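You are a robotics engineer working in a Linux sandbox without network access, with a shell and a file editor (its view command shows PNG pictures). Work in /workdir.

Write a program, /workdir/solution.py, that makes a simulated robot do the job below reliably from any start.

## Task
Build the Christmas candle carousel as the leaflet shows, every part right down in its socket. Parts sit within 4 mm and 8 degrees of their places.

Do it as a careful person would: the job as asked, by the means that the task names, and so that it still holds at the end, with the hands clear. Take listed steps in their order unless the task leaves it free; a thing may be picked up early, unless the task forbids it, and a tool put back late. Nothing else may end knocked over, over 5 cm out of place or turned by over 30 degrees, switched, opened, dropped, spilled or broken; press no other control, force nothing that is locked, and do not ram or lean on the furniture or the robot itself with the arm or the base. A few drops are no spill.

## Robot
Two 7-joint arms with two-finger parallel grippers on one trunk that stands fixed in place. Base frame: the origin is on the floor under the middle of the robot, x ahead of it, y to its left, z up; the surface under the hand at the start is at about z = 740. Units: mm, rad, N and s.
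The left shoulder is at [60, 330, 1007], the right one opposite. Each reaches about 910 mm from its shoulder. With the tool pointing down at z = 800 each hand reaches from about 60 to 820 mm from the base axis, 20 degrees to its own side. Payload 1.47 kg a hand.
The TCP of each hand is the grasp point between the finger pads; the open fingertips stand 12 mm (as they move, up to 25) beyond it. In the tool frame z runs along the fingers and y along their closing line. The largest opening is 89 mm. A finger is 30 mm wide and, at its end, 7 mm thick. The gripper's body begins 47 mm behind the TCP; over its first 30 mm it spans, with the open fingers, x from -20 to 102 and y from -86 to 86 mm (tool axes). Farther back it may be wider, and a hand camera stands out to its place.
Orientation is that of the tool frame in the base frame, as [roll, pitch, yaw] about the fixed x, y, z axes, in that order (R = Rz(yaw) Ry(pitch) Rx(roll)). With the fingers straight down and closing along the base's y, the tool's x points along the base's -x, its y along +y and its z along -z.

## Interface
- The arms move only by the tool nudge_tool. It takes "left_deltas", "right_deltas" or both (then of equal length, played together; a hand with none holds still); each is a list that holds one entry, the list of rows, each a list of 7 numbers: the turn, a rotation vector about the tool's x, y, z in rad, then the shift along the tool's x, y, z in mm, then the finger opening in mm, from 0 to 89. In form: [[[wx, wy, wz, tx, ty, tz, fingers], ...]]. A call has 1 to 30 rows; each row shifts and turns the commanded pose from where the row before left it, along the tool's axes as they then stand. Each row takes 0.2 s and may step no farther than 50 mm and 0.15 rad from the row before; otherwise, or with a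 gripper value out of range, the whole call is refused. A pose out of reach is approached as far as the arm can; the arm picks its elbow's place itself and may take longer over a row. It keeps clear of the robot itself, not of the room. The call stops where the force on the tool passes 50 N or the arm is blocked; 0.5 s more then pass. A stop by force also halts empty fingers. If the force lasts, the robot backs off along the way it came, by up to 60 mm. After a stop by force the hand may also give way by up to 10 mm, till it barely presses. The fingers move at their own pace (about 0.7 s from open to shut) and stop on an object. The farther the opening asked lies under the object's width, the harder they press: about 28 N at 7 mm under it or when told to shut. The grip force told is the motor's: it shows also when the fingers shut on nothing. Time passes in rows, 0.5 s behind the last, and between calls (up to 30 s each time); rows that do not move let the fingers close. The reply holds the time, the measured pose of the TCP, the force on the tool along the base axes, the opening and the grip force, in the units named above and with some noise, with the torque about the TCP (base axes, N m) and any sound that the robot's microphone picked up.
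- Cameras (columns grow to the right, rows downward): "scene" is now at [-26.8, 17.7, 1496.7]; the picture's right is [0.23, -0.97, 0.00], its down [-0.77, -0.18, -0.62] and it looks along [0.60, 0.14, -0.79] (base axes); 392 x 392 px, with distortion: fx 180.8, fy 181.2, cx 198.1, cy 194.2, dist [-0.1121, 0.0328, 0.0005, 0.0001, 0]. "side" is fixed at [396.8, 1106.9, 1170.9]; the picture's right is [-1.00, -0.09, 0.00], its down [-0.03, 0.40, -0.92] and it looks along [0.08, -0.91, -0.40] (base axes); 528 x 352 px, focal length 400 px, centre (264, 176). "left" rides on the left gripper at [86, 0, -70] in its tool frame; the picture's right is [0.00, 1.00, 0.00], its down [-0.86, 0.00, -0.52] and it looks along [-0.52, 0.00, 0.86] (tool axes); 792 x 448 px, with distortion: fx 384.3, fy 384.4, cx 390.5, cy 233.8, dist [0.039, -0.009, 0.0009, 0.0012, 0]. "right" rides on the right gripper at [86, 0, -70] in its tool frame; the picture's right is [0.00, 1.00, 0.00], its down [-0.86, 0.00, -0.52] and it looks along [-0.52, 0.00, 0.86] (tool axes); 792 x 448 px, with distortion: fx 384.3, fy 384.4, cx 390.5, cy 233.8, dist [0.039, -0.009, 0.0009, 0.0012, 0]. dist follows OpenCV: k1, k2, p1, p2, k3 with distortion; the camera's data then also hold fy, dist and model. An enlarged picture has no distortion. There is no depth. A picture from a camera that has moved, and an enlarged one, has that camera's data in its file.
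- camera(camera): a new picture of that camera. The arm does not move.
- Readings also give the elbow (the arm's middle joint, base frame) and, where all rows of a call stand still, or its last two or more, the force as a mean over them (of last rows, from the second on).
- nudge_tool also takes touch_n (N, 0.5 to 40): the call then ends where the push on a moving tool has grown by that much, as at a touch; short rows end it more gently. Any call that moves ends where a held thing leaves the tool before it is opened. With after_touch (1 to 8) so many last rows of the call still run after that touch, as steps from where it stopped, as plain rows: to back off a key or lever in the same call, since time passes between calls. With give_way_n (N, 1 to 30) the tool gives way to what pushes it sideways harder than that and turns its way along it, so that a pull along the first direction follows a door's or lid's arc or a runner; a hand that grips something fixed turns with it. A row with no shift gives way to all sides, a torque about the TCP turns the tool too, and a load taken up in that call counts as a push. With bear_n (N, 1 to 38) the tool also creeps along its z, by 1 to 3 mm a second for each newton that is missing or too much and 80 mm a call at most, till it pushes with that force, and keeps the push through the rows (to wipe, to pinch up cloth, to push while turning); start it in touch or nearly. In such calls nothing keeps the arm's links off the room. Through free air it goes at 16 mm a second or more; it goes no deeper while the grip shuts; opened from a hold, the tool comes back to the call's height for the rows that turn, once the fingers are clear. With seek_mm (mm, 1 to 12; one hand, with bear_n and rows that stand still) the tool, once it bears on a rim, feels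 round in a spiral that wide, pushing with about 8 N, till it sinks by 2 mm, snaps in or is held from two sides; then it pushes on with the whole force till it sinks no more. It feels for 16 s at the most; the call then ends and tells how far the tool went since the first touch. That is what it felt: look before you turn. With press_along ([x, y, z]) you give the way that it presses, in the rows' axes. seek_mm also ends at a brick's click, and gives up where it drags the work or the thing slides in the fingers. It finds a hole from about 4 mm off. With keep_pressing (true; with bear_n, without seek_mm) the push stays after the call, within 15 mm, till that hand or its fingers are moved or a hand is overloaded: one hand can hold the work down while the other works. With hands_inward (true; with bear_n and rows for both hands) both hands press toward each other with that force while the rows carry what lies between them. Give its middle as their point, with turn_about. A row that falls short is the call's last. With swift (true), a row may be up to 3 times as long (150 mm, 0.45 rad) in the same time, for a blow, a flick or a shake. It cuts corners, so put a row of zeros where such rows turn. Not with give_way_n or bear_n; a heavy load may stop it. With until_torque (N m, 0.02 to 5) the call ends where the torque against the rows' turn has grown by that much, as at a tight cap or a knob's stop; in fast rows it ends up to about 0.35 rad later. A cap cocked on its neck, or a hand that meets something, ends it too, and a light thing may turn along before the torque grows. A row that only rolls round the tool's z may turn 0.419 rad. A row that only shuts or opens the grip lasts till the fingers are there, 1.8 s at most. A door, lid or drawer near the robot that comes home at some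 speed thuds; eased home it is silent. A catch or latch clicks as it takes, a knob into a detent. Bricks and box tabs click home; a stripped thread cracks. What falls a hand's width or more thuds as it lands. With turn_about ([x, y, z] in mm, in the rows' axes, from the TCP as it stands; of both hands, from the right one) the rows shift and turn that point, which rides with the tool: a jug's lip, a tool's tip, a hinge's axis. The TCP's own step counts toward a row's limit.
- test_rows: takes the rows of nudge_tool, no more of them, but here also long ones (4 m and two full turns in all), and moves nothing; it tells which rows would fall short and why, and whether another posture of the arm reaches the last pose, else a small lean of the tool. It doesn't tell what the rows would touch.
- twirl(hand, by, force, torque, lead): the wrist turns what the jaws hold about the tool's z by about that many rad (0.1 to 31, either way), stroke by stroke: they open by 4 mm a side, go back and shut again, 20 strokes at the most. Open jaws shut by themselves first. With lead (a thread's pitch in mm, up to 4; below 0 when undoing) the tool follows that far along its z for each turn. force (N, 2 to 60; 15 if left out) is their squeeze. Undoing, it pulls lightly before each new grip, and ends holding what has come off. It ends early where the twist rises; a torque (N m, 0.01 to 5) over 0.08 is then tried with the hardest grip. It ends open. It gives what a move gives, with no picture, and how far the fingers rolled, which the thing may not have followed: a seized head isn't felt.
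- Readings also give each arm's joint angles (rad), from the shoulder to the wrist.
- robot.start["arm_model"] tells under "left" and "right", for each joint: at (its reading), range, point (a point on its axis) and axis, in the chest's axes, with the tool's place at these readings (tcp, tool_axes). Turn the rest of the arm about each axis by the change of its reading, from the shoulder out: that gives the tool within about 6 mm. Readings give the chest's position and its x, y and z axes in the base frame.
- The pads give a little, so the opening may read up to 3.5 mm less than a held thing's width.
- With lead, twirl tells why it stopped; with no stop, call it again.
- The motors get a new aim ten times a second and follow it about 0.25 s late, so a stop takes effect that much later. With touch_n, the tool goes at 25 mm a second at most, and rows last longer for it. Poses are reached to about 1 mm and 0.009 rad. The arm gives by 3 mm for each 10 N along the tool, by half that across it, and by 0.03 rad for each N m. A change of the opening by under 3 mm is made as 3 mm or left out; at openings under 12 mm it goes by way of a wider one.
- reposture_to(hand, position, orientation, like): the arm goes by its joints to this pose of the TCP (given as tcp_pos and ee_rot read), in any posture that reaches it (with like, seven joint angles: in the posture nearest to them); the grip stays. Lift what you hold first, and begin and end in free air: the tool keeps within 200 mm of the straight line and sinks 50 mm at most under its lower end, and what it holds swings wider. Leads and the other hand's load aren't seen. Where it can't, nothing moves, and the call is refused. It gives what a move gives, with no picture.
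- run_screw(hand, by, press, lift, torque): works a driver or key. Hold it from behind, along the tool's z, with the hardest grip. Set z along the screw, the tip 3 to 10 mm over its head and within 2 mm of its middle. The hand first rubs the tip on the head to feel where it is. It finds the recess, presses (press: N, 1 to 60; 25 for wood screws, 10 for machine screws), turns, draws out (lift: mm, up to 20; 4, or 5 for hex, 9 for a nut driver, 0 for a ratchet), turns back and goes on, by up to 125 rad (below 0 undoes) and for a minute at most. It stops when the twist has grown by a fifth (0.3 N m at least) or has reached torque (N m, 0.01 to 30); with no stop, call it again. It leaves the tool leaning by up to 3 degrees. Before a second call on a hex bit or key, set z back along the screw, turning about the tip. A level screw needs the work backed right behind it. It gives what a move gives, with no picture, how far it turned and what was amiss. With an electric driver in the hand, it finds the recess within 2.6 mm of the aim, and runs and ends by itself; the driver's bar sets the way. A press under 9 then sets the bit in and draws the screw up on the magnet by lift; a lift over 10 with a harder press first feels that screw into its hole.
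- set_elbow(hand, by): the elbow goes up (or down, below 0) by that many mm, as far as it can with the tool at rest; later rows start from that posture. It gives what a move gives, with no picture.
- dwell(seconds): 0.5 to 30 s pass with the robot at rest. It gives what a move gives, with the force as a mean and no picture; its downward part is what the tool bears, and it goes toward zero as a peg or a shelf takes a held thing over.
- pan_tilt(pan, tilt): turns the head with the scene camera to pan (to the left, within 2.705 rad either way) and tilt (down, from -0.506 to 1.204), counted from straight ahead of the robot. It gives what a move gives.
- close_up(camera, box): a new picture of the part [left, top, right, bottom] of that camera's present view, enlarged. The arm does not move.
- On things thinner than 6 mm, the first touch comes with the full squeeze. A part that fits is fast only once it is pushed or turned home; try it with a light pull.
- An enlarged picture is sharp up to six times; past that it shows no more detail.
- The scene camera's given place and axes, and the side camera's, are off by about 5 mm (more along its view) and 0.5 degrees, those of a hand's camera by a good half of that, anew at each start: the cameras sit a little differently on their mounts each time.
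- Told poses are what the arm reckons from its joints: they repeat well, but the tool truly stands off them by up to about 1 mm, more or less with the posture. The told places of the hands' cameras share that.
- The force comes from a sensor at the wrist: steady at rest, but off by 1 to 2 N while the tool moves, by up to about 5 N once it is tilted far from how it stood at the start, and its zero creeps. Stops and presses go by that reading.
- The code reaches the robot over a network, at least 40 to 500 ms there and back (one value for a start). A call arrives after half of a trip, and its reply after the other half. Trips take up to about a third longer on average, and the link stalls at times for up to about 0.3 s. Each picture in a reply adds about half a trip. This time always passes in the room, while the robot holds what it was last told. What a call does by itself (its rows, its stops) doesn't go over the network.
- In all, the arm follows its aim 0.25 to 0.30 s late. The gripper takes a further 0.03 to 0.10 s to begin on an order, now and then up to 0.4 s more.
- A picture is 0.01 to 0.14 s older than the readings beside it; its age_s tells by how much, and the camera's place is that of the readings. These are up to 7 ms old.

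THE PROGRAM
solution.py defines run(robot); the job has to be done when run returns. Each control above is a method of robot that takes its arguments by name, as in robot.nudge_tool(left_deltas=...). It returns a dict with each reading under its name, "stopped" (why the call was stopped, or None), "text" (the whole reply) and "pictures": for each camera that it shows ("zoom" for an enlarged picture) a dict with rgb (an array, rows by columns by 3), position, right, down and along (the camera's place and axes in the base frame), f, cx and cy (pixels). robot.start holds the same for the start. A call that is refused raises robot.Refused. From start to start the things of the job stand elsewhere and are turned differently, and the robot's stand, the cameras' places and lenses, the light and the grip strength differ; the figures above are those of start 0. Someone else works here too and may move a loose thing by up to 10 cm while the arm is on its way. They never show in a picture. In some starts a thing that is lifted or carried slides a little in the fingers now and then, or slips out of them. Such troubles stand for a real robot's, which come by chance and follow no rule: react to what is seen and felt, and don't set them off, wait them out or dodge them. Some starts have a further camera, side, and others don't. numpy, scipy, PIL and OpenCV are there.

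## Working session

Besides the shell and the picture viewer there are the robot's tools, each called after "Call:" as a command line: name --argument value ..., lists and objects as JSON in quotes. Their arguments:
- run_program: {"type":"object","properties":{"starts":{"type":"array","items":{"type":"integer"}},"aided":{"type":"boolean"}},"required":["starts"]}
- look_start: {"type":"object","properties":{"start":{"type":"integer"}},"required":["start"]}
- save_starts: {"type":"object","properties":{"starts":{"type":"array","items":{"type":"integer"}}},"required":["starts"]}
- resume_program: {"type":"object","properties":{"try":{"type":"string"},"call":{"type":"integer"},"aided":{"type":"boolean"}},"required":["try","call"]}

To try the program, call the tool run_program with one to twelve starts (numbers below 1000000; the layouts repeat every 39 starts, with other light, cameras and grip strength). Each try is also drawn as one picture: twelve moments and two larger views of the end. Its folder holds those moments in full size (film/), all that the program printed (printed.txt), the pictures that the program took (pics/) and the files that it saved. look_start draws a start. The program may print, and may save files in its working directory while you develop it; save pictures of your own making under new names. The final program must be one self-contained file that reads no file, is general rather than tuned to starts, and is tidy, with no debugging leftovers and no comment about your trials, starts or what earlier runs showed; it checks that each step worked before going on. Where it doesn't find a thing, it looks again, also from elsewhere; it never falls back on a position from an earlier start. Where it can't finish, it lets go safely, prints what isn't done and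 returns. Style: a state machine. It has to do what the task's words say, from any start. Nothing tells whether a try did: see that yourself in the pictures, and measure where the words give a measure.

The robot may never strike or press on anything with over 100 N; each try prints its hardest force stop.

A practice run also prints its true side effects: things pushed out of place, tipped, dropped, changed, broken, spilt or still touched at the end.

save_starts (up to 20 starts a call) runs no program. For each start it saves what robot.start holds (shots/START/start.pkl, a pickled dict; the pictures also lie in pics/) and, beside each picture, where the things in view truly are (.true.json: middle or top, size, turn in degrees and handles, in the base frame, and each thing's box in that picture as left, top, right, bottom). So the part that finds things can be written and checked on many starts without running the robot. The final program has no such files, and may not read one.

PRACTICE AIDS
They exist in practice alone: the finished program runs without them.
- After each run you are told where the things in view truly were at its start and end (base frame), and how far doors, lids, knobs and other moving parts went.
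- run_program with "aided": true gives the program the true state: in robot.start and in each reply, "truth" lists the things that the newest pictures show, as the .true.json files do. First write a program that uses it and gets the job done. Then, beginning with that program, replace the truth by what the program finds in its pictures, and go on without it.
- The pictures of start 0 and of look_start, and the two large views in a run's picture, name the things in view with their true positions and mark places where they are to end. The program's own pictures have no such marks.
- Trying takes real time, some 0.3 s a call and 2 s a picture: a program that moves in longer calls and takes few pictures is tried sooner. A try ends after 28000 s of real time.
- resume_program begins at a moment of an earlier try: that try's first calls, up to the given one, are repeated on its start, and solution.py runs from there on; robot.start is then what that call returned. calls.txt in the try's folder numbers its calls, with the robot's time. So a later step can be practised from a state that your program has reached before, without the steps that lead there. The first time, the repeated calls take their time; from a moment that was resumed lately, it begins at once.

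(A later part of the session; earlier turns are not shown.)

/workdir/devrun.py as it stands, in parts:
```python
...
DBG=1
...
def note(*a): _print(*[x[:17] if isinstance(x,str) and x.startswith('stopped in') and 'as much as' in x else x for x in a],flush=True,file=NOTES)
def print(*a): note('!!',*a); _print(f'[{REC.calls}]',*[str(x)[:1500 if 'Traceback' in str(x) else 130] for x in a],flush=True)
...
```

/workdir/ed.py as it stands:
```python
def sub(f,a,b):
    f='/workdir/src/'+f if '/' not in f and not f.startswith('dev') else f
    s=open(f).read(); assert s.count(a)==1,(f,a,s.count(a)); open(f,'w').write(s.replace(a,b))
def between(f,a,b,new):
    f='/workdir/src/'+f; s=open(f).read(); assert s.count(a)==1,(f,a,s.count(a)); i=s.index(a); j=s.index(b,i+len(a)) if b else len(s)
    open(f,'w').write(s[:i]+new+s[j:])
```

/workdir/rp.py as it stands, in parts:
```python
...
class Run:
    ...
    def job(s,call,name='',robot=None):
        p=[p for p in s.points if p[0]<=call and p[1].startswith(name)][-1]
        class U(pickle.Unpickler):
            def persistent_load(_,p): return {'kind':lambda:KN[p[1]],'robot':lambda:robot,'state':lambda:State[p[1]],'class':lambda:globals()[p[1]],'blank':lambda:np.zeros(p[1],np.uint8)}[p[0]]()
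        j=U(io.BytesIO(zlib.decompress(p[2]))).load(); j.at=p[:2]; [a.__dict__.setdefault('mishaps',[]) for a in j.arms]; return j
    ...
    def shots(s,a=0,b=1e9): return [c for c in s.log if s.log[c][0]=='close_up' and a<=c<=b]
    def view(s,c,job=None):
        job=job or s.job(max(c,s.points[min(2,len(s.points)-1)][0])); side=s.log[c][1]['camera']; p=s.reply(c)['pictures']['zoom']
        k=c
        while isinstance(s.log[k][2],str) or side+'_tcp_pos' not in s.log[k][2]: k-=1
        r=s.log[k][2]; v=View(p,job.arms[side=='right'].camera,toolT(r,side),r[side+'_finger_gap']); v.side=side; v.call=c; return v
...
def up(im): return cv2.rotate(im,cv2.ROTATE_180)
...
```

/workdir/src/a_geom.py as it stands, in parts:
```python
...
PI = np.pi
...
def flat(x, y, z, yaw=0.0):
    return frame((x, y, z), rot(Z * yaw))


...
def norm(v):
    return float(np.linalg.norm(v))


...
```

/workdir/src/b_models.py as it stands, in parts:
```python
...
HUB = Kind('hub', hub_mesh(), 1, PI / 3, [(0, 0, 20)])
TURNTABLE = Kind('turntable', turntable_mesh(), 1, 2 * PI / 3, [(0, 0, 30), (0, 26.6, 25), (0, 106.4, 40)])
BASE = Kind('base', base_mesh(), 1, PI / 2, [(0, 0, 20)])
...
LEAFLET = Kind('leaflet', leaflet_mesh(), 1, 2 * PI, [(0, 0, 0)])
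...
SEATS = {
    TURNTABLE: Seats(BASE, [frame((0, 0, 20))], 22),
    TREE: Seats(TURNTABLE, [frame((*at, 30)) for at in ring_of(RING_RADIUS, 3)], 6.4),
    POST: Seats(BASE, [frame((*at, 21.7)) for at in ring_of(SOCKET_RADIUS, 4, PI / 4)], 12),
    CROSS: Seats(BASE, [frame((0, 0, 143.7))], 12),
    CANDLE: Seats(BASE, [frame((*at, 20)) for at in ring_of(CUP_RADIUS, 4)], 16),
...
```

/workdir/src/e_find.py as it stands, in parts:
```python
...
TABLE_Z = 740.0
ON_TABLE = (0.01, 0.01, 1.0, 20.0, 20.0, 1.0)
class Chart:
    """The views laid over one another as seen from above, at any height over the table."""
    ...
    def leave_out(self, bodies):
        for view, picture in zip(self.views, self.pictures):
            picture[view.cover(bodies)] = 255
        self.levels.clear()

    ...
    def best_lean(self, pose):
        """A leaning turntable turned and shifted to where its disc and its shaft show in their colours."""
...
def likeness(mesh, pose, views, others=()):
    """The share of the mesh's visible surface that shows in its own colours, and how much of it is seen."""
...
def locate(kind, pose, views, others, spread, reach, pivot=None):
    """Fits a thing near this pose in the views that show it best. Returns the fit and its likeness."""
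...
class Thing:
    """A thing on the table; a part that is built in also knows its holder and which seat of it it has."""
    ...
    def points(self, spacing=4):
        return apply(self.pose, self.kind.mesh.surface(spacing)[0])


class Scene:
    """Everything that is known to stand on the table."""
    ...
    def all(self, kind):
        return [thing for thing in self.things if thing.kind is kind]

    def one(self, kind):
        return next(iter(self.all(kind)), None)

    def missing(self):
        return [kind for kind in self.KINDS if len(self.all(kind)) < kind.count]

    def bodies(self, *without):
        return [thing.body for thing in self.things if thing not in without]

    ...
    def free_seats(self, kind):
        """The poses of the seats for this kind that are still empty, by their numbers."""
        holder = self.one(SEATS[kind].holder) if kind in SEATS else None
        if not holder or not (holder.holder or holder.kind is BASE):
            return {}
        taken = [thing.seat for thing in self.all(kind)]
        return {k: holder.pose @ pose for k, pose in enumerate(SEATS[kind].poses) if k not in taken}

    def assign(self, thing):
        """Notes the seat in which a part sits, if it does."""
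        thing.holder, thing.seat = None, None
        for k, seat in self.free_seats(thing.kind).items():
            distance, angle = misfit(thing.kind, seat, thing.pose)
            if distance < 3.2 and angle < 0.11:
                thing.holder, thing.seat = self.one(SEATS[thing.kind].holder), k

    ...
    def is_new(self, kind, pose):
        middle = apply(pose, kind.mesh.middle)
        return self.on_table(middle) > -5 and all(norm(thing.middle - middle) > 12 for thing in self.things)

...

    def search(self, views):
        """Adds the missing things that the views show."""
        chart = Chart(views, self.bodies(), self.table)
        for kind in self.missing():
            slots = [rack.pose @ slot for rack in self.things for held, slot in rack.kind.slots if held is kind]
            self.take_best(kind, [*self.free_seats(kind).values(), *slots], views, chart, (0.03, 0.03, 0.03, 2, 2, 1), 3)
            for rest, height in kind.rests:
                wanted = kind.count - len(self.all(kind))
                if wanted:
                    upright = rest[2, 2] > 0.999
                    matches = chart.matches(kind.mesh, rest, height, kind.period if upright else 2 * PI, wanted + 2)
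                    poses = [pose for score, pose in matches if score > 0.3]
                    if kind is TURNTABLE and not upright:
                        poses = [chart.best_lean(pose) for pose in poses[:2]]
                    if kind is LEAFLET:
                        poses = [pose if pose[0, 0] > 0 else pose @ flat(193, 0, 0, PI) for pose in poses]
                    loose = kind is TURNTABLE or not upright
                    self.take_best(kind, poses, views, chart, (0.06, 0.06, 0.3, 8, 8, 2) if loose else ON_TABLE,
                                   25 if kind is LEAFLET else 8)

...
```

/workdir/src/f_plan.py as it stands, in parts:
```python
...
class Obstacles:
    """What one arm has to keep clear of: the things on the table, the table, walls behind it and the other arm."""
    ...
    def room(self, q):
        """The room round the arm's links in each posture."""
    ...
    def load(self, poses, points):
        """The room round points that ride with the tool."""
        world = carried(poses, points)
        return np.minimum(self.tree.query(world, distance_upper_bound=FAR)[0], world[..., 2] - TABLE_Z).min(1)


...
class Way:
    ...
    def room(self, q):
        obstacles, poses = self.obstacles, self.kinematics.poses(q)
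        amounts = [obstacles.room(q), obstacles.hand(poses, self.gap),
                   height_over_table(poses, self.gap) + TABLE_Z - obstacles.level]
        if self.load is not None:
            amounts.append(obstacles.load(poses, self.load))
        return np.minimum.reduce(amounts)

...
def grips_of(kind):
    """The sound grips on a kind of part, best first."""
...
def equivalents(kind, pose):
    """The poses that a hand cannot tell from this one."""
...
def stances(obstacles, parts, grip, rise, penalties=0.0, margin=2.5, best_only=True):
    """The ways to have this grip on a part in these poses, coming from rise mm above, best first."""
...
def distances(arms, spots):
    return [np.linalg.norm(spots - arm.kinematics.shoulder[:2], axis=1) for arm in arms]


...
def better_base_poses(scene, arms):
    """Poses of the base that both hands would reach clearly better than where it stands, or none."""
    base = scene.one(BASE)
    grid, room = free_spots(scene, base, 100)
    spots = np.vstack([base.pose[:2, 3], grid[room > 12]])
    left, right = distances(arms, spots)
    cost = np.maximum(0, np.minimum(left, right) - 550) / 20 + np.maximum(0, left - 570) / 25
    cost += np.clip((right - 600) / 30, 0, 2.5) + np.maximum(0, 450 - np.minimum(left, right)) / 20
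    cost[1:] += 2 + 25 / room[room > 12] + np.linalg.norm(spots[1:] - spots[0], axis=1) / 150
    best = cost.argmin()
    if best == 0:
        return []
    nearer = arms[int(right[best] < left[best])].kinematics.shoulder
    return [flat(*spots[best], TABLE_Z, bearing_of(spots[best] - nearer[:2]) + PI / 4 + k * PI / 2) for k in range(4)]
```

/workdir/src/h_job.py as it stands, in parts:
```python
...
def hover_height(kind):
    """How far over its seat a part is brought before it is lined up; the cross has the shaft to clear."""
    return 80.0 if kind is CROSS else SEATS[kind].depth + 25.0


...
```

```bash
cd /workdir && cat devrun.py && cat build.py && cat src/c_fit.py
```

```text
import pickle,io,base64,zlib,time,traceback
DBG=1
np.set_printoptions(precision=2,suppress=True,linewidth=200)
NOTES=open('notes.txt','w'); _print=print
def note(*a): _print(*[x[:17] if isinstance(x,str) and x.startswith('stopped in') and 'as much as' in x else x for x in a],flush=True,file=NOTES)
def print(*a): note('!!',*a); _print(f'[{REC.calls}]',*[str(x)[:1500 if 'Traceback' in str(x) else 130] for x in a],flush=True)
KINDS_BY_NAME={k.name:k for k in Scene.KINDS}
class Recorder:
    def __init__(s,robot,calls=0): s.robot=robot; s.start=robot.start; s.Refused=robot.Refused; s.log=[]; s.calls=calls; s.points=[]; s.t0=time.time()
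    def __getattr__(s,name):
        def call(**kw):
            try: r=getattr(s.robot,name)(**kw)
            except s.Refused as e: s.calls+=1; s.log.append((name,kw,str(e))); raise
            s.calls+=1; k=dict(r); k['pictures']={c:{**p,'rgb':cv2.imencode('.png',p['rgb'])[1]} for c,p in r.get('pictures',{}).items()}
            s.log.append((name,kw,k)); return r
        return call
def freeze(job):
    class P(pickle.Pickler):
        def persistent_id(s,o):
            if isinstance(o,Kind): return ('kind',o.name)
            if o is REC: return ('robot',)
            if isinstance(o,State): return ('state',o.name)
            if isinstance(o,type) and globals().get(o.__name__) is o and o.__name__!='Rotation' and o.__name__!='cKDTree': return ('class',o.__name__)
            if isinstance(o,np.ndarray) and o.ndim==3 and o.dtype==np.uint8: return ('blank',o.shape)
    b=io.BytesIO(); P(b,2).dump(job); return zlib.compress(b.getvalue())
def thaw(data):
    class U(pickle.Unpickler):
        def persistent_load(s,p):
            return {'kind':lambda:KINDS_BY_NAME[p[1]],'robot':lambda:REC,'state':lambda:State[p[1]],'class':lambda:globals()[p[1]],'blank':lambda:np.zeros(p[1],np.uint8)}[p[0]]()
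    return U(io.BytesIO(zlib.decompress(data))).load()
def checkpoint(job,state):
    note(f'[{REC.calls}] {state.name} t={job.arms[0].readings["time_s"]:.0f} real={time.time()-REC.t0:.0f}')
    REC.points.append((REC.calls,state.name,freeze(job)))
    if STOP and STOP(job,state): raise SystemExit
RESUME=None; STOP=None; _run=run
def run(robot):
    global REC
    REC=Recorder(robot,RESUME[0] if RESUME else 0); first=REC.calls
    try:
        if RESUME:
            job,state=thaw(base64.b64decode(RESUME[2])),State[RESUME[1]]
            for a in job.arms: a.__dict__.setdefault('mishaps',[])
            while state is not State.DONE: checkpoint(job,state); state=job.step(state)
        else: _run(REC)
    except SystemExit: pass
    except Exception: print(traceback.format_exc())
    finally: pickle.dump((first,REC.log,REC.points,dict(robot.start)),open('log.pkl','wb'))
"""build.py final | dev [RUNDIR CALL[:STATE]] [-x extra.py] [-s 'stop expr']"""
import glob,sys,pickle,base64
a=sys.argv[1:]
def opt(k):
    if k in a: i=a.index(k); v=a[i+1]; del a[i:i+2]; return v
extra,stop=opt('-x'),opt('-s')
s=''.join(open(f).read() for f in sorted(glob.glob('src/*.py')))
if a[0]=='final': s=''.join(l for l in s.splitlines(True) if not l.rstrip().endswith('# DBG'))
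else:
    s+='\n\n'+open('devrun.py').read()
    if len(a)>1:
        pts=pickle.load(open(f'runs/{a[1]}/log.pkl','rb'))[2]; c,_,n=a[2].partition(':')
        p=[p for p in pts if p[0]==int(c) and p[1].startswith(n)][0]
        s+=f'\nRESUME={(p[0],p[1],base64.b64encode(p[2]).decode())!r}\n'; print('resume',p[:2])
    if stop: s+=f'\nSTOP=lambda job,state: {stop}\n'
    if extra: s+='\n'+open(extra).read()
open('solution.py','w').write(s); compile(s,'solution.py','exec'); print(len(s.splitlines()),'lines')


# ---------------------------------------------------------------- pictures and edge fitting

# Colours against the table's green: the logarithms of red / green, blue / green and brightness.
SWATCHES = np.array([
    (TABLE, 0, 0, 0), (TABLE, 0, 0, 0.3), (TABLE, -0.02, -0.03, -0.5), (TABLE, 0, -0.05, -1),
    (WOOD, 0.35, -0.11, 0.5), (WOOD, 0.4, -0.2, 0.1), (WOOD, 0.38, -0.24, -0.4),
    (RED, 0.8, 0.16, 0), (RED, 1.2, 0.15, -0.6), (RED, 0.6, 0.15, 0.2), (RED, 0.9, 0.1, -1),
    (BROWN, 0.62, -0.22, -0.15), (BROWN, 0.55, -0.1, 0.05), (BROWN, 0.68, -0.25, -0.8),
    (BRASS, 0.42, -0.9, 0), (BRASS, 0.38, -0.6, 0.3), (BRASS, 0.4, -0.7, -0.7),
    (WHITE, 0.24, 0.13, 0.6), (WHITE, 0.24, 0.13, 0.1),
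    (FIR, -0.42, -0.37, -0.45), (FIR, -0.3, -0.3, -0.9),
    (DARK, 0.22, 0.14, -1.2), (DARK, 0.22, 0.14, -0.6)])


class Camera:
    """What has been learnt about a hand camera: how it sits on its mount and how it sees the table."""

    def __init__(self, mount):
        self.mount, self.correction = mount, np.eye(4)
        self.greens = []

    def note_green(self, rgb):
        red, green, blue = np.log(rgb[::8, ::8].reshape(-1, 3) + 4.0).T
        table = (green - (red + blue) / 2 > 0.1) & (green > max(np.median(green) - 0.5, 3.5)) & (green > red - 0.02)
        if table.mean() > 0.15:
            self.greens.append([np.median(c[table]) for c in (red, green, blue)])

    def materials(self, rgb):
        """The likeliest material at each pixel."""
        level = np.log(cv2.GaussianBlur(rgb.astype(np.float32), (0, 0), 0.8) + 4) - np.median(self.greens, 0)
        colour = level @ np.array([[1, 0, 0], [-1, -1, 0.3], [0, 1, 0]])
        swatches = SWATCHES[:, 1:] * [1, 1, 0.3]
        return SWATCHES[np.argmax(colour @ swatches.T - 0.5 * np.sum(swatches ** 2, 1), -1), 0].astype(np.uint8)


class View:
    """An undistorted picture from a hand camera, with the poses of the camera and the fingers."""

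    def __init__(self, picture, camera, tool, gap, load=()):
        self.rgb = np.ascontiguousarray(picture['rgb'])
        self.f = picture['f']
        self.centre = np.array([picture['cx'], picture['cy']]) - 0.5
        self.size = np.array(self.rgb.shape[1::-1])
        self.told, self.camera, self.tool, self.gap = tool @ camera.mount, camera, tool, gap
        self.screens = [(finger_mesh(gap, 1.2), tool), *load]
        self.blurs = {}

    @property
    def T(self):
        return self.told @ self.camera.correction

    def materials(self):
        return self.camera.materials(self.rgb)

    def cover(self, bodies):
        """The pixels in which these bodies show."""
        mask = np.zeros(self.rgb.shape[:2], np.uint8)
        for mesh, pose in bodies:
            for piece in mesh.pieces:
                seen = apply(inv(self.T) @ pose, piece)
                if seen[:, 2].max() > 20:
                    seen[:, 2] = np.maximum(seen[:, 2], 10)
                    cv2.fillConvexPoly(mask, cv2.convexHull(np.round(self.pixels(seen)).astype(np.int32)), 1)
        return mask > 0

    def pixels(self, seen):
        return self.f * seen[..., :2] / np.maximum(seen[..., 2:], 1.0) + self.centre

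    def project(self, points):
        return self.pixels(apply(inv(self.T), points))

    def inside(self, uv, border=0):
        return np.all((uv >= border) & (uv <= self.size - 1 - border), axis=-1)

    def on_level(self, uv, z):
        """Where the rays of these pixels meet the level z."""
        xy = (np.asarray(uv, float) - self.centre) / self.f
        ray = np.concatenate([xy, np.ones_like(xy[..., :1])], -1) @ self.T[:3, :3].T
        return self.T[:3, 3] + ray * (z - self.T[2, 3]) / np.minimum(ray[..., 2:], -0.02)

    def scale_at(self, point):
        """Pixels to the millimetre."""
        return self.f / max(apply(inv(self.T), point)[2], 20.0)

    def sample(self, uv, blur):
        if blur not in self.blurs:
            smooth = cv2.GaussianBlur(self.rgb.astype(np.float32), (0, 0), blur)
            self.blurs[blur] = np.sqrt(smooth / (smooth.mean() + 1) + 0.05)
        return np.stack([ndimage.map_coordinates(self.blurs[blur][..., k], [uv[..., 1], uv[..., 0]],
                                                 order=1, mode='nearest') for k in range(3)], -1)

    def hidden(self, seen, bodies):
        """Which of these points, in camera axes, lie behind one of the bodies (mesh, pose)."""
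        out = np.zeros(len(seen), bool)
        ray = seen[:, :2] / seen[:, 2:]
        for mesh, pose in bodies if len(seen) else ():
            T = inv(self.T) @ pose
            middle = apply(T, mesh.middle)
            if np.linalg.norm(np.cross(unit(seen), middle), axis=1).min() > mesh.radius:
                continue
            corners = apply(T, mesh.V)[mesh.F]
            normal = mesh.normal @ T[:3, :3].T
            level = np.sum(normal * corners[:, 0], 1)
            front = (level < 0) & (corners[..., 2].min(1) > 5)
            corners, normal, level = corners[front], normal[front], level[front]
            shape = corners[..., :2] / corners[..., 2:]
            low, high = shape.min(1), shape.max(1)
            i, k = np.nonzero((ray[:, None, 0] >= low[:, 0]) & (ray[:, None, 0] <= high[:, 0])
                              & (ray[:, None, 1] >= low[:, 1]) & (ray[:, None, 1] <= high[:, 1]))
            d = shape[k] - ray[i, None]
            e = np.roll(d, -1, axis=1)
            within = np.all(d[..., 0] * e[..., 1] - d[..., 1] * e[..., 0] <= 0, axis=1)
            toward = np.sum(normal[k] * seen[i], 1)
            before = (toward - level[k] < -0.25)
            out[i[within & before]] = True
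        return out


def contour(view, mesh, pose, others=(), count=500):
    """Visible points of the mesh's outline and creases: edge, place along it, point and direction."""
    T = inv(view.T) @ pose
    eye = inv(T)[:3, 3]
    front = np.sum(mesh.normal * (eye - mesh.V[mesh.F[:, 0]]), 1) > 0
    one, two = front[mesh.sides[:, 0]], front[mesh.sides[:, 1]]
    edges = np.nonzero((one != two) | (mesh.crease & one))[0]
    ends = view.pixels(apply(T, mesh.V[mesh.E[edges]]))
    length = np.minimum(np.linalg.norm(ends[:, 1] - ends[:, 0], axis=1), 3000) + 1e-9
    run = np.cumsum(length)
    marks = np.arange(1.0, run[-1], max(run[-1] / (2 * count), 3.0))
    k = np.searchsorted(run, marks)
    edge, along = edges[k], 1 - (run[k] - marks) / length[k]
    a, b = mesh.V[mesh.E[edge, 0]], mesh.V[mesh.E[edge, 1]]
    points = a + (b - a) * along[:, None]
    seen = apply(T, points)
    keep = np.nonzero((seen[:, 2] > 20) & view.inside(view.pixels(seen), 4))[0]
    keep = keep[~view.hidden(seen[keep], [(mesh, pose), *others, *view.screens])]
    return edge[keep], along[keep], points[keep], unit(b - a)[keep]


def edge_normals(view, pose, points, directions):
    uv = view.project(apply(pose, points))
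    tangent = unit(view.project(apply(pose, points + 0.1 * directions)) - uv)
    return uv, np.c_[-tangent[:, 1], tangent[:, 0]]


def find_edges(view, uv, normal, reach):
    """The offset of the likeliest picture edge along each normal, and how clear it is (0 to 1)."""
    pitch = max(0.5, reach / 14)
    blur = 1.0 if reach < 8 else 1.6
    offsets = np.arange(-np.ceil(reach / pitch) - 2, np.ceil(reach / pitch) + 2.5) * pitch
    tangent = np.c_[normal[:, 1], -normal[:, 0]]
    line = uv[:, None] + offsets[:, None] * normal[:, None]
    colour = sum(view.sample(line + side * tangent[:, None], blur) for side in (-1.5, 0, 1.5)) / 3
    slope = np.linalg.norm(colour[:, 2:] - colour[:, :-2], axis=2) / (2 * pitch)
    left, mid, right = slope[:, :-2], slope[:, 1:-1], slope[:, 2:]
    offsets = offsets[2:-2]
    merit = np.where((mid >= left) & (mid > right), np.sqrt(mid), 0) / (1 + 2 * (offsets / reach) ** 2)
    rows, best = np.arange(len(uv)), merit.argmax(1)
    a, b, c = left[rows, best], mid[rows, best], right[rows, best]
    found = offsets[best] + pitch * np.clip((a - c) / np.minimum(2 * (a - 2 * b + c), -1e-9), -0.5, 0.5)
    clear = np.clip((b - 0.006) / 0.02, 0, 1) * (merit[rows, best] > 0)
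    return found, clear


def edge_misses(view, seen, normal, target):
    """By how many pixels each point misses its edge, and how that changes as the point moves."""
    depth = seen[:, 2:]
    slope = np.c_[normal, -np.sum(normal * seen[:, :2] / depth, 1)] * view.f / depth
    return np.sum(normal * (target - view.pixels(seen)), 1), slope


class Fit:
    """A fitted pose and the edges that its outline met.

    share tells how much of the outline was found, crosswise how much of what runs across the picture.
    """

    def __init__(self, pose, share=0.0, crosswise=0.0, points=0, matches=()):
        self.pose, self.share, self.crosswise, self.points, self.matches = pose, share, crosswise, points, matches


def fit_pose(mesh, pose, views, spread, reach=3.0, others=(), pivot=None, expected=None, axes=np.eye(3)):
    """Moves the pose until the mesh's edges lie on the pictures' edges.

    spread holds how far the pose may lie from the expected one: three turns (rad) and three
    shifts (mm) of the pivot along the axes. reach (mm) is how far edges are sought at first.
    """
    pivot = mesh.middle if pivot is None else pivot
    expected = pose if expected is None else expected
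    axes = np.kron(np.eye(2), axes)
    prior = axes @ np.diag(1 / np.asarray(spread, float) ** 2) @ axes.T
    for width in (reach, reach * 0.7, reach * 0.45, reach * 0.25, reach * 0.12, 0, 0):
        matches = []
        for view in views:
            _, _, points, directions = contour(view, mesh, pose, others)
            if len(points):
                uv, normal = edge_normals(view, pose, points, directions)
                pixels = max(width * view.scale_at(apply(pose, pivot)), 2.5)
                found, clear = find_edges(view, uv, normal, pixels)
                matches.append((view, points, normal, uv + found[:, None] * normal, clear, pixels))
        if not matches:
            return Fit(pose)
        for _ in range(4):
            centre = apply(pose, pivot)
            information = prior.copy()
            pull = prior @ np.r_[rotvec(expected[:3, :3] @ pose[:3, :3].T), apply(expected, pivot) - centre]
            met = []
            for view, points, normal, target, clear, pixels in matches:
                world = apply(pose, points)
                miss, slope = edge_misses(view, apply(inv(view.T), world), normal, target)
                slope = slope @ view.T[:3, :3].T
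                J = np.c_[np.cross(world - centre, slope), slope]
                scale = pixels / 3.5
                weight = clear / (1 + (miss / scale) ** 2) ** 2 / (2 * scale) ** 2
                information += J.T @ (J * weight[:, None])
                pull += J.T @ (miss * weight)
                met.append((clear > 0.1) & (np.abs(miss) < max(1.4, 0.2 * view.scale_at(centre))))
            step = np.linalg.solve(information, pull)
            pose = shifted(turned(pose, step[:3], centre), step[3:])
    met, across = np.concatenate(met), np.concatenate([match[2][:, 1] ** 2 for match in matches])
    return Fit(pose, met.mean(), met @ across / (across.sum() + 3), len(met), matches)


def slide_to_edges(view, mesh, pose, spread, reach, others=()):
    """Shifts the pose by up to reach mm across the picture, to where its outline meets most edges."""
    _, _, points, directions = contour(view, mesh, pose, others, count=200)
    if len(points) < 10:
        return pose
    uv, normal = edge_normals(view, pose, points, directions)
    centre = apply(pose, points).mean(0)
    pixels = reach * view.scale_at(centre)
    pitch = max(1.0, pixels / 16)
    smooth = cv2.GaussianBlur(view.rgb.astype(np.float32), (0, 0), max(1.0, 0.6 * pitch))
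    smooth = np.sqrt(smooth / (smooth.mean() + 1) + 0.05)
    gy, gx = np.gradient(smooth, axis=(0, 1))
    steps = np.arange(-np.ceil(pixels / pitch), np.ceil(pixels / pitch) + 1) * pitch
    grid = np.array(list(itertools.product(steps, steps)))
    u, v = np.moveaxis(np.clip(np.round(uv + grid[:, None]).astype(int), 0, view.size - 1), -1, 0)
    across = np.linalg.norm(gx[v, u] * normal[:, :1] + gy[v, u] * normal[:, 1:], axis=-1)
    along = np.linalg.norm(gx[v, u] * normal[:, 1:] - gy[v, u] * normal[:, :1], axis=-1)
    score = np.clip(across - along, 0, 0.05 / max(1.0, 0.6 * pitch)).mean(1)
    best = grid[np.argmax(score * (1 - 0.1 * np.sum(grid ** 2, 1) / pixels ** 2))]
    J = (view.project(centre + np.eye(3)) - view.project(centre)).T
    cover = np.diag(np.asarray(spread[3:], float) ** 2)
    return shifted(pose, cover @ J.T @ np.linalg.solve(J @ cover @ J.T + 0.25 * np.eye(2), best))
```

```bash
cd /workdir && python - <<'E'
import json,glob,numpy as np
for s in range(39):
    T={}
    for f in glob.glob(f'shots/{s}/pics/*.true.json'):
        for t in json.load(open(f))['things']: T.setdefault(t['name'],t)
    b=T['carousel base']['centre']
    l=np.hypot(b[0]-60,b[1]-330); r=np.hypot(b[0]-60,b[1]+330)
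    print(s,b[:2],T['carousel base']['yaw'],'L',round(l),'R',round(r), '<<<' if min(l,r)>600 else '')
E
grep -h 'plan base' runs/02[0-9]_*/notes.txt | head -20; grep -l 'plan base' runs/0*/notes.txt
```

```text
0 [559.0, 158.0] -78.0 L 528 R 698 
1 [517.0, 145.0] -92.0 L 493 R 659 
2 [509.0, 14.0] -81.0 L 549 R 566 
3 [633.0, 165.0] -95.0 L 596 R 757 
4 [573.0, 175.0] -93.0 L 536 R 720 
5 [564.0, 133.0] 177.0 L 541 R 684 
6 [675.0, 107.0] -177.0 L 654 R 754 <<<
7 [588.0, -8.0] -74.0 L 627 R 618 <<<
8 [698.0, 68.0] -94.0 L 690 R 752 <<<
9 [479.0, 197.0] -75.0 L 440 R 673 
10 [582.0, -21.0] 171.0 L 629 R 607 <<<
11 [580.0, 46.0] -110.0 L 592 R 642 
12 [656.0, 57.0] -101.0 L 656 R 711 <<<
13 [549.0, 113.0] -93.0 L 535 R 660 
14 [429.0, 55.0] -81.0 L 460 R 533 
15 [663.0, 93.0] -91.0 L 648 R 737 <<<
16 [601.0, 56.0] -21.0 L 606 R 665 <<<
17 [662.0, 104.0] -81.0 L 643 R 742 <<<
18 [600.0, 31.0] 81.0 L 617 R 650 <<<
19 [652.0, 41.0] -94.0 L 659 R 699 <<<
20 [732.0, 194.0] -88.0 L 686 R 852 <<<
21 [623.0, 100.0] -97.0 L 608 R 708 <<<
22 [564.0, 44.0] -93.0 L 579 R 628 
23 [501.0, 203.0] -86.0 L 459 R 692 
24 [393.0, 64.0] 171.0 L 426 R 516 
25 [655.0, 128.0] 169.0 L 628 R 751 <<<
26 [677.0, 94.0] -85.0 L 661 R 749 <<<
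27 [557.0, 41.0] -83.0 L 575 R 620 
28 [592.0, 169.0] -92.0 L 556 R 729 
29 [508.0, 152.0] -86.0 L 482 R 658 
30 [592.0, -3.0] 126.0 L 628 R 624 <<<
31 [468.0, -47.0] -17.0 L 556 R 497 
32 [674.0, 98.0] -104.0 L 656 R 748 <<<
33 [522.0, -7.0] -21.0 L 572 R 564 
34 [523.0, 173.0] -89.0 L 489 R 684 
35 [647.0, 119.0] -80.0 L 624 R 739 <<<
36 [569.0, 121.0] -92.0 L 550 R 680 
37 [573.0, 64.0] -99.0 L 578 R 647 
38 [629.0, 186.0] -80.0 L 587 R 768 
   plan base at [664, 93, 761] left relay lean 0 cost 0.8
   plan base at [652, 41, 760] left relay lean 0 cost 0.8
   plan base at [732, 194, 760] left relay lean 0 cost 0.9
   plan base at [698, 69, 760] left relay lean 0 cost 1.0
runs/024_start15/notes.txt
runs/024_start19/notes.txt
runs/024_start20/notes.txt
runs/024_start8/notes.txt
```

```bash
cd /workdir && cat > t29.py <<'E'
from rp import *
R=Run('024_start15'); job=R.job(R.points[3][0]); print(job.at)
arms=job.arms
def check(x,y,yaw,hubyaw=0.3):
    sc=Scene(); sc.table=job.scene.table
    sc.things=[Thing(BASE,flat(x,y,TABLE_Z,yaw))]
    out=[]
    for kind in SEATS:
        worst={a.side:0 for a in arms}; both=0
        for n in range(kind.count):
            seats=sc.free_seats(kind)
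            sh=np.array([a.kinematics.shoulder for a in arms])
            k=max(seats,key=lambda k:np.linalg.norm(seats[k][:3,3]-sh,axis=1).min())
            goals=equivalents(kind,seats[k]); c={}
            for a in arms:
                ob=Obstacles(sc,a); best=99
                for g in grips_of(kind):
                    if g.cost>best: break
                    for p in stances(ob,goals,g,hover_height(kind))[:1]: best=min(best,g.cost+p.cost)
                c[a.side]=best; worst[a.side]=max(worst[a.side],best)
            both=max(both,min(c.values()))
            t=Thing(kind,seats[k]@flat(0,0,0,hubyaw if kind in (HUB,TURNTABLE) else 0)); sc.things.append(t); sc.assign(t)
        out.append(f'{kind.name[:4]} {worst["left"]:.1f}/{worst["right"]:.1f}')
    return ' | '.join(out)
for s,x,y,yaw in [(0,559,158,-78),(7,588,-8,-74),(6,675,107,-177),(8,698,68,-94),(15,663,93,-91),(19,652,41,-94),(20,732,194,-88),(26,677,94,-85)]:
    print(s,check(x,y,np.radians(yaw)),flush=True)
E
time python t29.py
```

```text
(34, 'PICK')
0 turn 0.5/0.6 | tree 2.7/99.0 | post 0.8/1.9 | cros 0.7/0.7 | cand 1.1/99.0 | hub 0.6/0.8 | vane 3.2/99.0
7 turn 0.5/0.5 | tree 3.8/3.2 | post 1.0/1.0 | cros 0.7/0.8 | cand 2.8/3.1 | hub 0.6/0.6 | vane 4.0/3.5
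6 turn 0.6/1.0 | tree 5.4/99.0 | post 1.1/4.1 | cros 0.7/0.9 | cand 99.0/99.0 | hub 0.7/1.1 | vane 99.0/99.0
8 turn 0.6/0.9 | tree 4.6/99.0 | post 1.8/4.4 | cros 0.7/0.9 | cand 99.0/99.0 | hub 0.7/1.0 | vane 99.0/99.0
15 turn 0.6/0.8 | tree 3.1/99.0 | post 1.0/4.1 | cros 0.7/0.9 | cand 99.0/99.0 | hub 0.7/0.9 | vane 4.6/99.0
19 turn 0.6/0.6 | tree 3.5/99.0 | post 1.1/1.9 | cros 0.7/0.7 | cand 99.0/99.0 | hub 0.7/0.8 | vane 99.0/99.0
20 turn 0.6/2.0 | tree 4.0/99.0 | post 1.7/99.0 | cros 0.7/2.3 | cand 99.0/99.0 | hub 0.7/2.1 | vane 99.0/99.0
26 turn 0.6/0.9 | tree 4.0/99.0 | post 1.2/4.4 | cros 0.7/0.9 | cand 99.0/99.0 | hub 0.7/1.0 | vane 99.0/99.0
real	3m14.879s
user	3m12.677s
sys	0m0.231s
```

```bash
cd /workdir && cat > t30.py <<'E'
import json,glob,numpy as np,cv2
ims=[]
for s in (6,8,12,15,17,19,20,25,26,32,35,16):
    T=[]
    for f in glob.glob(f'shots/{s}/pics/*.true.json'):
        for t in json.load(open(f))['things']:
            if not any(np.allclose(t['centre'],u['centre']) for u in T): T.append(t)
    im=np.full((300,520,3),255,np.uint8); k=0.37
    P=lambda x,y:(int(260-y*k),int(370-x*k))
    for t in T:
        c=t['centre']; sx,sy=t['size'][:2]; a=np.radians(t['yaw']); R=np.array([[np.cos(a),-np.sin(a)],[np.sin(a),np.cos(a)]])
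        n=t['name']
        col=(0,0,200) if 'base' in n else (0,140,0) if 'tree' in n else (200,0,0) if 'vane' in n or 'blade' in n else (90,90,90)
        if 'base' in n or 'hub' in n or 'turntable' in n: cv2.circle(im,P(*c[:2]),int(sx/2*k),col,1)
        else: cv2.polylines(im,[np.array([P(*(c[:2]+R@[i*sx/2,j*sy/2])) for i,j in ((1,1),(1,-1),(-1,-1),(-1,1))])],True,col,1)
        if not any(w in n for w in('post','candle','tree','base')): cv2.putText(im,n.split()[-1][:6],P(*c[:2]),0,0.35,(0,0,0),1)
    for y in (330,-330): cv2.circle(im,P(60,y),int(610*k),(200,200,0),1)
    cv2.putText(im,str(s),(5,20),0,0.7,(0,0,255),2); cv2.rectangle(im,(0,0),(519,299),(0,0,0),1); ims.append(im)
cv2.imwrite('tmp/m.png',np.vstack([np.hstack(ims[i:i+3]) for i in range(0,12,3)]))
print([t['name'] for t in T])
E
python t30.py; for s in 8 19 20 15; do grep -h -m3 -e 'found base' -e 'scene' runs/024_start$s/notes.txt | cut -c1-700; done
```

```text
['carousel base', 'carousel post', 'small red candle', 'carousel post', 'small red candle', 'carousel post', 'small red candle', 'carousel post', 'small red candle', 'carousel turntable', 'little fir tree', 'little fir tree', 'little fir tree', 'carousel cross', 'carousel hub', 'carousel vane']
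   scene leaflet at [1016, 9, 870]; base at [698, 69, 760]; turntable at [509, 193, 832]; cross at [590, 525, 744]; post rack at [740, 386, 750]; vane rack at [737, -186, 751]; post at [767, 406, 815]; post at [760, 360, 814]; post at [753, 315, 813]; post at [775, 451, 815]; candle at [713, 368, 784]; candle at [705, 323, 784]; candle at [720, 414, 784]; candle at [728, 458, 784]; stand at [571, 291, 751]; hub at [564, -250, 750]; vane at [727, -252, 763]; vane at [664, -242, 763]; vane at [748, -121, 762]; vane at [524, -129, 746]; vane at [607, -138, 747]; vane at [868, -331, 748]; tree at [845, -3, 769]; tree at [519, -8, 770]; tree at [500, -340, 769];
   found base at [698, 69, 760] [ 0.09  0.15 -0.18] [-0.3  0.3 -0. ] z 738.48 0.93 0.97 660
   found base at [628, 76, 759] [-0.46  0.36 -0.25] [ 0.1  0.2 -0. ] z 738.18 0.94 0.97 659
   scene leaflet at [970, 17, 870]; base at [652, 41, 760]; turntable at [605, 313, 832]; cross at [575, 468, 745]; post rack at [753, 322, 749]; vane rack at [673, -226, 751]; post at [751, 396, 814]; post at [798, 265, 813]; post at [767, 352, 814]; post at [783, 309, 813]; candle at [722, 336, 783]; candle at [753, 250, 783]; candle at [707, 380, 783]; candle at [738, 292, 783]; stand at [535, 286, 751]; hub at [488, -394, 749]; vane at [670, -160, 762]; vane at [484, -63, 746]; vane at [578, -370, 746]; vane at [819, -217, 746]; vane at [771, -347, 747]; vane at [830, 78, 746]; tree at [500, 89, 769]; tree at [462, -260, 770]; tree at [469, -308, 769];
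   found base at [652, 41, 760] [ 0.54 -0.03 -0.07] [-0.   0.1  0. ] z 739.22 0.9 0.98 606
   found base at [625, 137, 760] [-0.34 -0.06  0.01] [0.  0.2 0.1] z 738.99 0.91 0.98 609
   scene leaflet at [991, 163, 871]; base at [732, 194, 760]; turntable at [538, 421, 837]; cross at [626, 670, 744]; post rack at [725, 423, 749]; vane rack at [724, -85, 750]; post at [753, 407, 814]; post at [764, 362, 814]; post at [742, 451, 814]; post at [732, 496, 814]; candle at [717, 351, 784]; candle at [686, 485, 783]; candle at [696, 440, 783]; candle at [707, 396, 783]; hub at [644, -162, 750]; vane at [562, -296, 745]; vane at [653, 21, 747]; vane at [519, -109, 745]; vane at [777, -187, 746]; vane at [799, 37, 746]; vane at [914, -169, 746]; tree at [528, 151, 769]; tree at [532, 56, 769]; tree at [500, 277, 769];
   found base at [732, 194, 760] [-0.68  0.34 -0.29] [0.1 0.1 0.1] z 738.24 0.93 0.97 613
   found base at [629, 236, 759] [ 0.03 -0.08  0.16] [0.1 0.1 0. ] z 738.58 0.94 0.97 622
   scene leaflet at [938, 197, 869]; base at [664, 93, 761]; turntable at [539, 291, 833]; cross at [686, 545, 745]; post rack at [742, 315, 749]; vane rack at [676, -185, 751]; post at [738, 242, 813]; post at [790, 370, 814]; post at [755, 285, 813]; post at [773, 327, 813]; candle at [728, 346, 783]; candle at [710, 303, 783]; candle at [746, 388, 783]; candle at [693, 260, 783]; stand at [470, 278, 752]; hub at [518, -342, 749]; vane at [676, -119, 763]; vane at [675, -252, 763]; vane at [834, -245, 747]; vane at [610, -284, 745]; vane at [896, -110, 747]; vane at [566, -91, 746]; tree at [486, 152, 769]; tree at [526, -197, 769]; tree at [457, -166, 769];
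   found base at [664, 93, 761] [-0.33  0.18 -0.44] [-0. -0. -0.] z 739.51 0.95 0.97 673
   found base at [520, 461, 760] [-0.44 -0.28 -0.12] [-0.1 -0.   0. ] z 739.21 0.93 0.98 674
```

View /workdir/tmp/m.png

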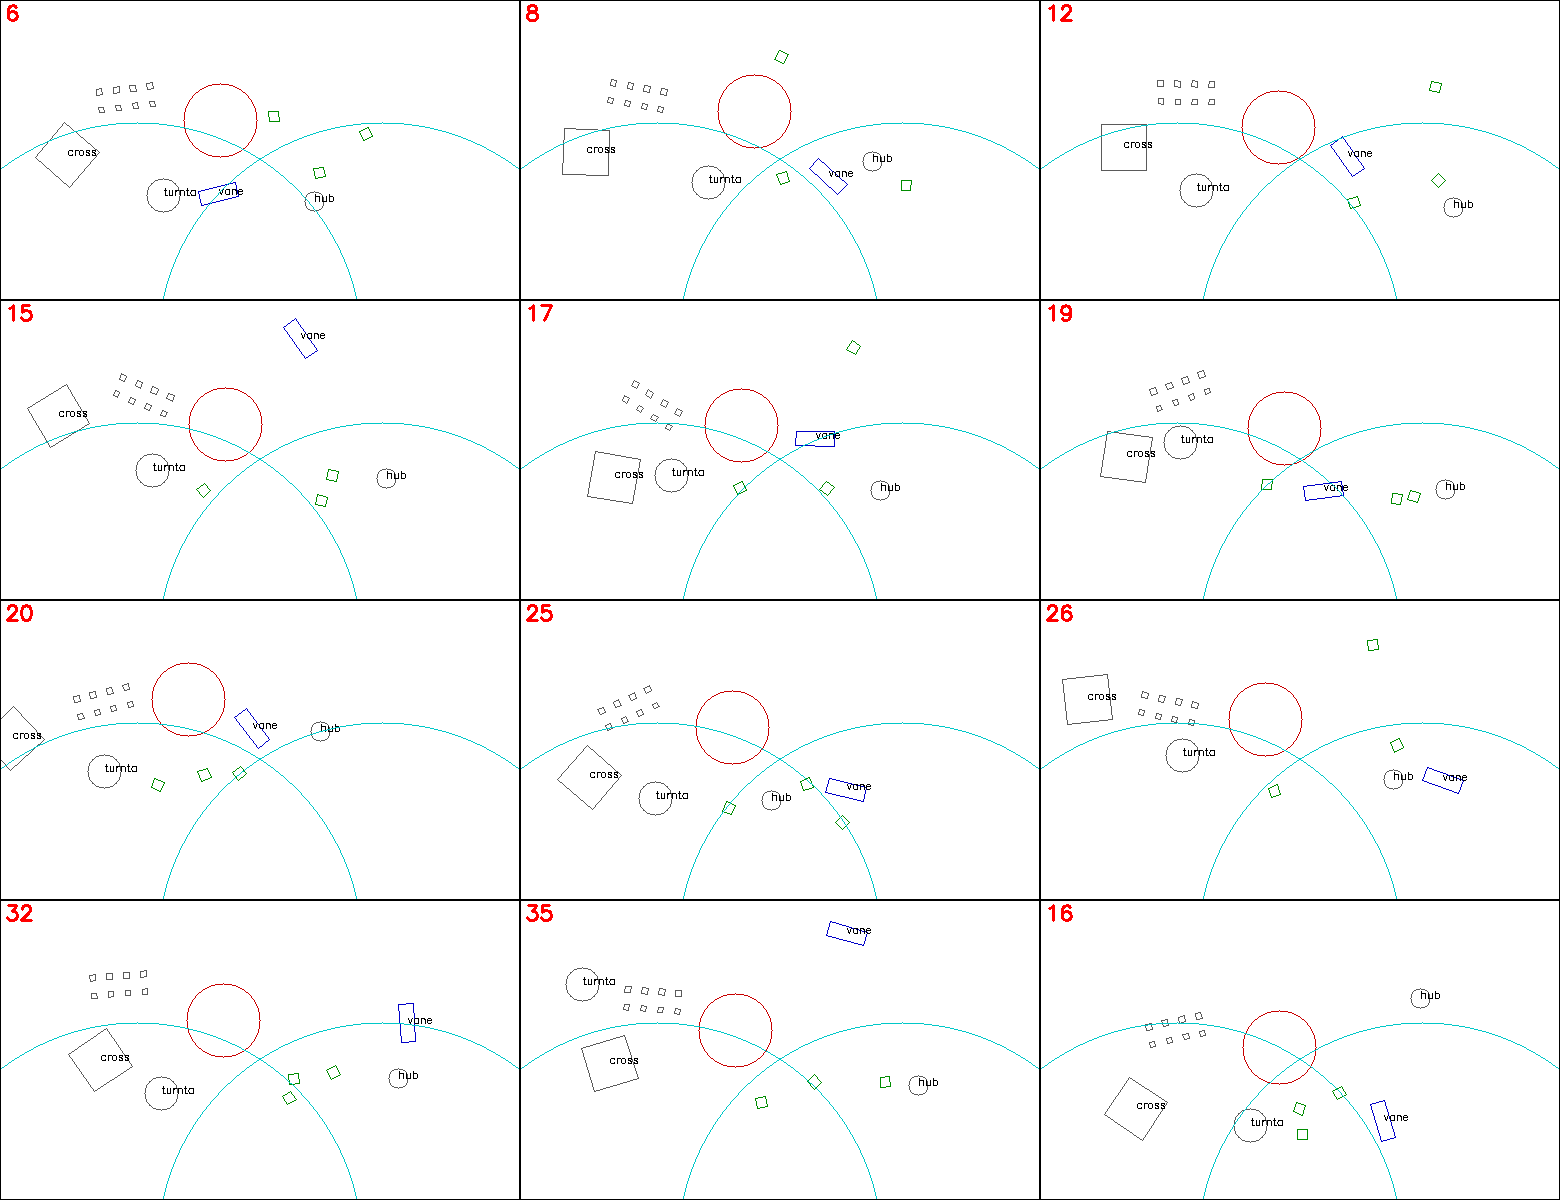

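```bash
cd /workdir && cat > e8.py <<'E'
from ed import *
sub('src/f_plan.py','''    cost = np.maximum(0, np.minimum(left, right) - 550) / 20 + np.maximum(0, left - 570) / 25
    cost += np.clip((right - 600) / 30, 0, 2.5) + np.maximum(0, 450 - np.minimum(left, right)) / 20
    cost[1:] += 2 + 25 / room[room > 12] + np.linalg.norm(spots[1:] - spots[0], axis=1) / 150
''','''    cost = np.maximum(0, np.minimum(left, right) - 580) / 10 + np.maximum(0, left - 590) / 25
    cost += np.clip((right - 600) / 30, 0, 2.5) + np.maximum(0, 450 - np.minimum(left, right)) / 20
    cost[1:] += 1.5 + 25 / room[room > 12] + np.linalg.norm(spots[1:] - spots[0], axis=1) / 50
''')
s=open('src/e_find.py').read()
a=s.index('    def search(self, views):')
s=s[:a]+'''    def candidates(self, kind, chart):
        """Lists of poses in which to look for a kind of thing, each with how far off they may be."""
        slots = [rack.pose @ slot for rack in self.things for held, slot in rack.kind.slots if held is kind]
        yield [*self.free_seats(kind).values(), *slots], (0.03, 0.03, 0.03, 2, 2, 1), 3
        for rest, height in kind.rests:
            wanted = kind.count - len(self.all(kind))
            if wanted:
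                upright = rest[2, 2] > 0.999
                matches = chart.matches(kind.mesh, rest, height, kind.period if upright else 2 * PI, wanted + 2)
                poses = [pose for score, pose in matches if score > 0.3]
                if kind is TURNTABLE and not upright:
                    poses = [chart.best_lean(pose) for pose in poses[:2]]
                if kind is LEAFLET:
                    poses = [pose if pose[0, 0] > 0 else pose @ flat(193, 0, 0, PI) for pose in poses]
                loose = kind is TURNTABLE or not upright
                yield poses, (0.06, 0.06, 0.3, 8, 8, 2) if loose else ON_TABLE, 25 if kind is LEAFLET else 8

    def search(self, views):
        """Adds the missing things that the views show; a poor fit is taken only if no better one turns up."""
        chart = Chart(views, self.bodies(), self.table)
        for kind in self.missing():
            found = []
            for poses, spread, reach in self.candidates(kind, chart):
                for pose in poses:
                    if self.is_new(kind, pose) and likeness(kind.mesh, pose, views, self.bodies())[0] > 0.35:
                        fit, alike = locate(kind, pose, views, self.bodies(), spread, reach)
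                        DBG > 1 and note('   ', kind.name, fit.pose[:3, 3].round(1), round(fit.share, 2), round(alike, 2), fit.points)  # DBG
                        if fit.share > 0.5 and alike > 0.65 and fit.points > 15:
                            found.append((fit.share + alike, fit.pose))
                self.adopt(kind, [entry for entry in found if entry[0] > 1.65], chart)
            self.adopt(kind, found, chart)

    def adopt(self, kind, found, chart):
        for merit, pose in sorted(found, key=lambda entry: -entry[0]):
            if kind in self.missing() and self.is_new(kind, pose):
                self.things.append(Thing(kind, pose))
                merit < 1.6 and note('   weak', self.things[-1], round(merit, 2))  # DBG
                self.assign(self.things[-1])
                chart.leave_out([(kind.mesh, pose)])
'''
open('src/e_find.py','w').write(s)
E
python e8.py && cat > t31.py <<'E'
from rp import *
import time
for run in sys.argv[1:]:
    R=Run(run); c=[p[0] for p in R.points if p[1]=='CHOOSE'][0]; job=R.job(c)
    views=[R.view(k,job) for k in R.shots(0,c)]
    old=job.scene; sc=Scene(); sc.table=old.table; t=time.time(); sc.search(views)
    print(run,len(views),round(time.time()-t),[k.name for k in sc.missing()], 'tilt',np.degrees(np.arccos(sc.one(TURNTABLE).pose[2,2])).round(1))
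    for p in better_base_poses(sc,job.arms)[:1]: print('  base',sc.one(BASE).pose[:2,3],'->',p[:2,3], [round(float(d[0])) for d in distances(job.arms,p[None,:2,3])])
E
DBG=1 python t31.py 024_start19 024_start15 024_start8 024_start20 024_start37
```

```text
   weak tree at [462, -260, 770] 1.6
   weak tree at [469, -308, 769] 1.55
024_start19 10 44 [] tilt 27.5
  base [651.62  40.85] -> [626. 137.] [598, 734]
024_start15 10 25 [] tilt 0.4
  base [663.72  93.4 ] -> [580.5  64.5] [584, 653]
024_start8 10 23 [] tilt 0.1
  base [698.45  69.36] -> [628.   76.5] [622, 698]
024_start20 10 24 ['stand'] tilt 0.1
  base [732.18 193.64] -> [628.  236.5] [576, 802]
   weak turntable at [526, 224, 821] 1.43
   weak tree at [440, -376, 770] 1.59
024_start37 10 38 [] tilt 26.6
```

```bash
cd /workdir && python build.py dev
```

```text
2145 lines
```

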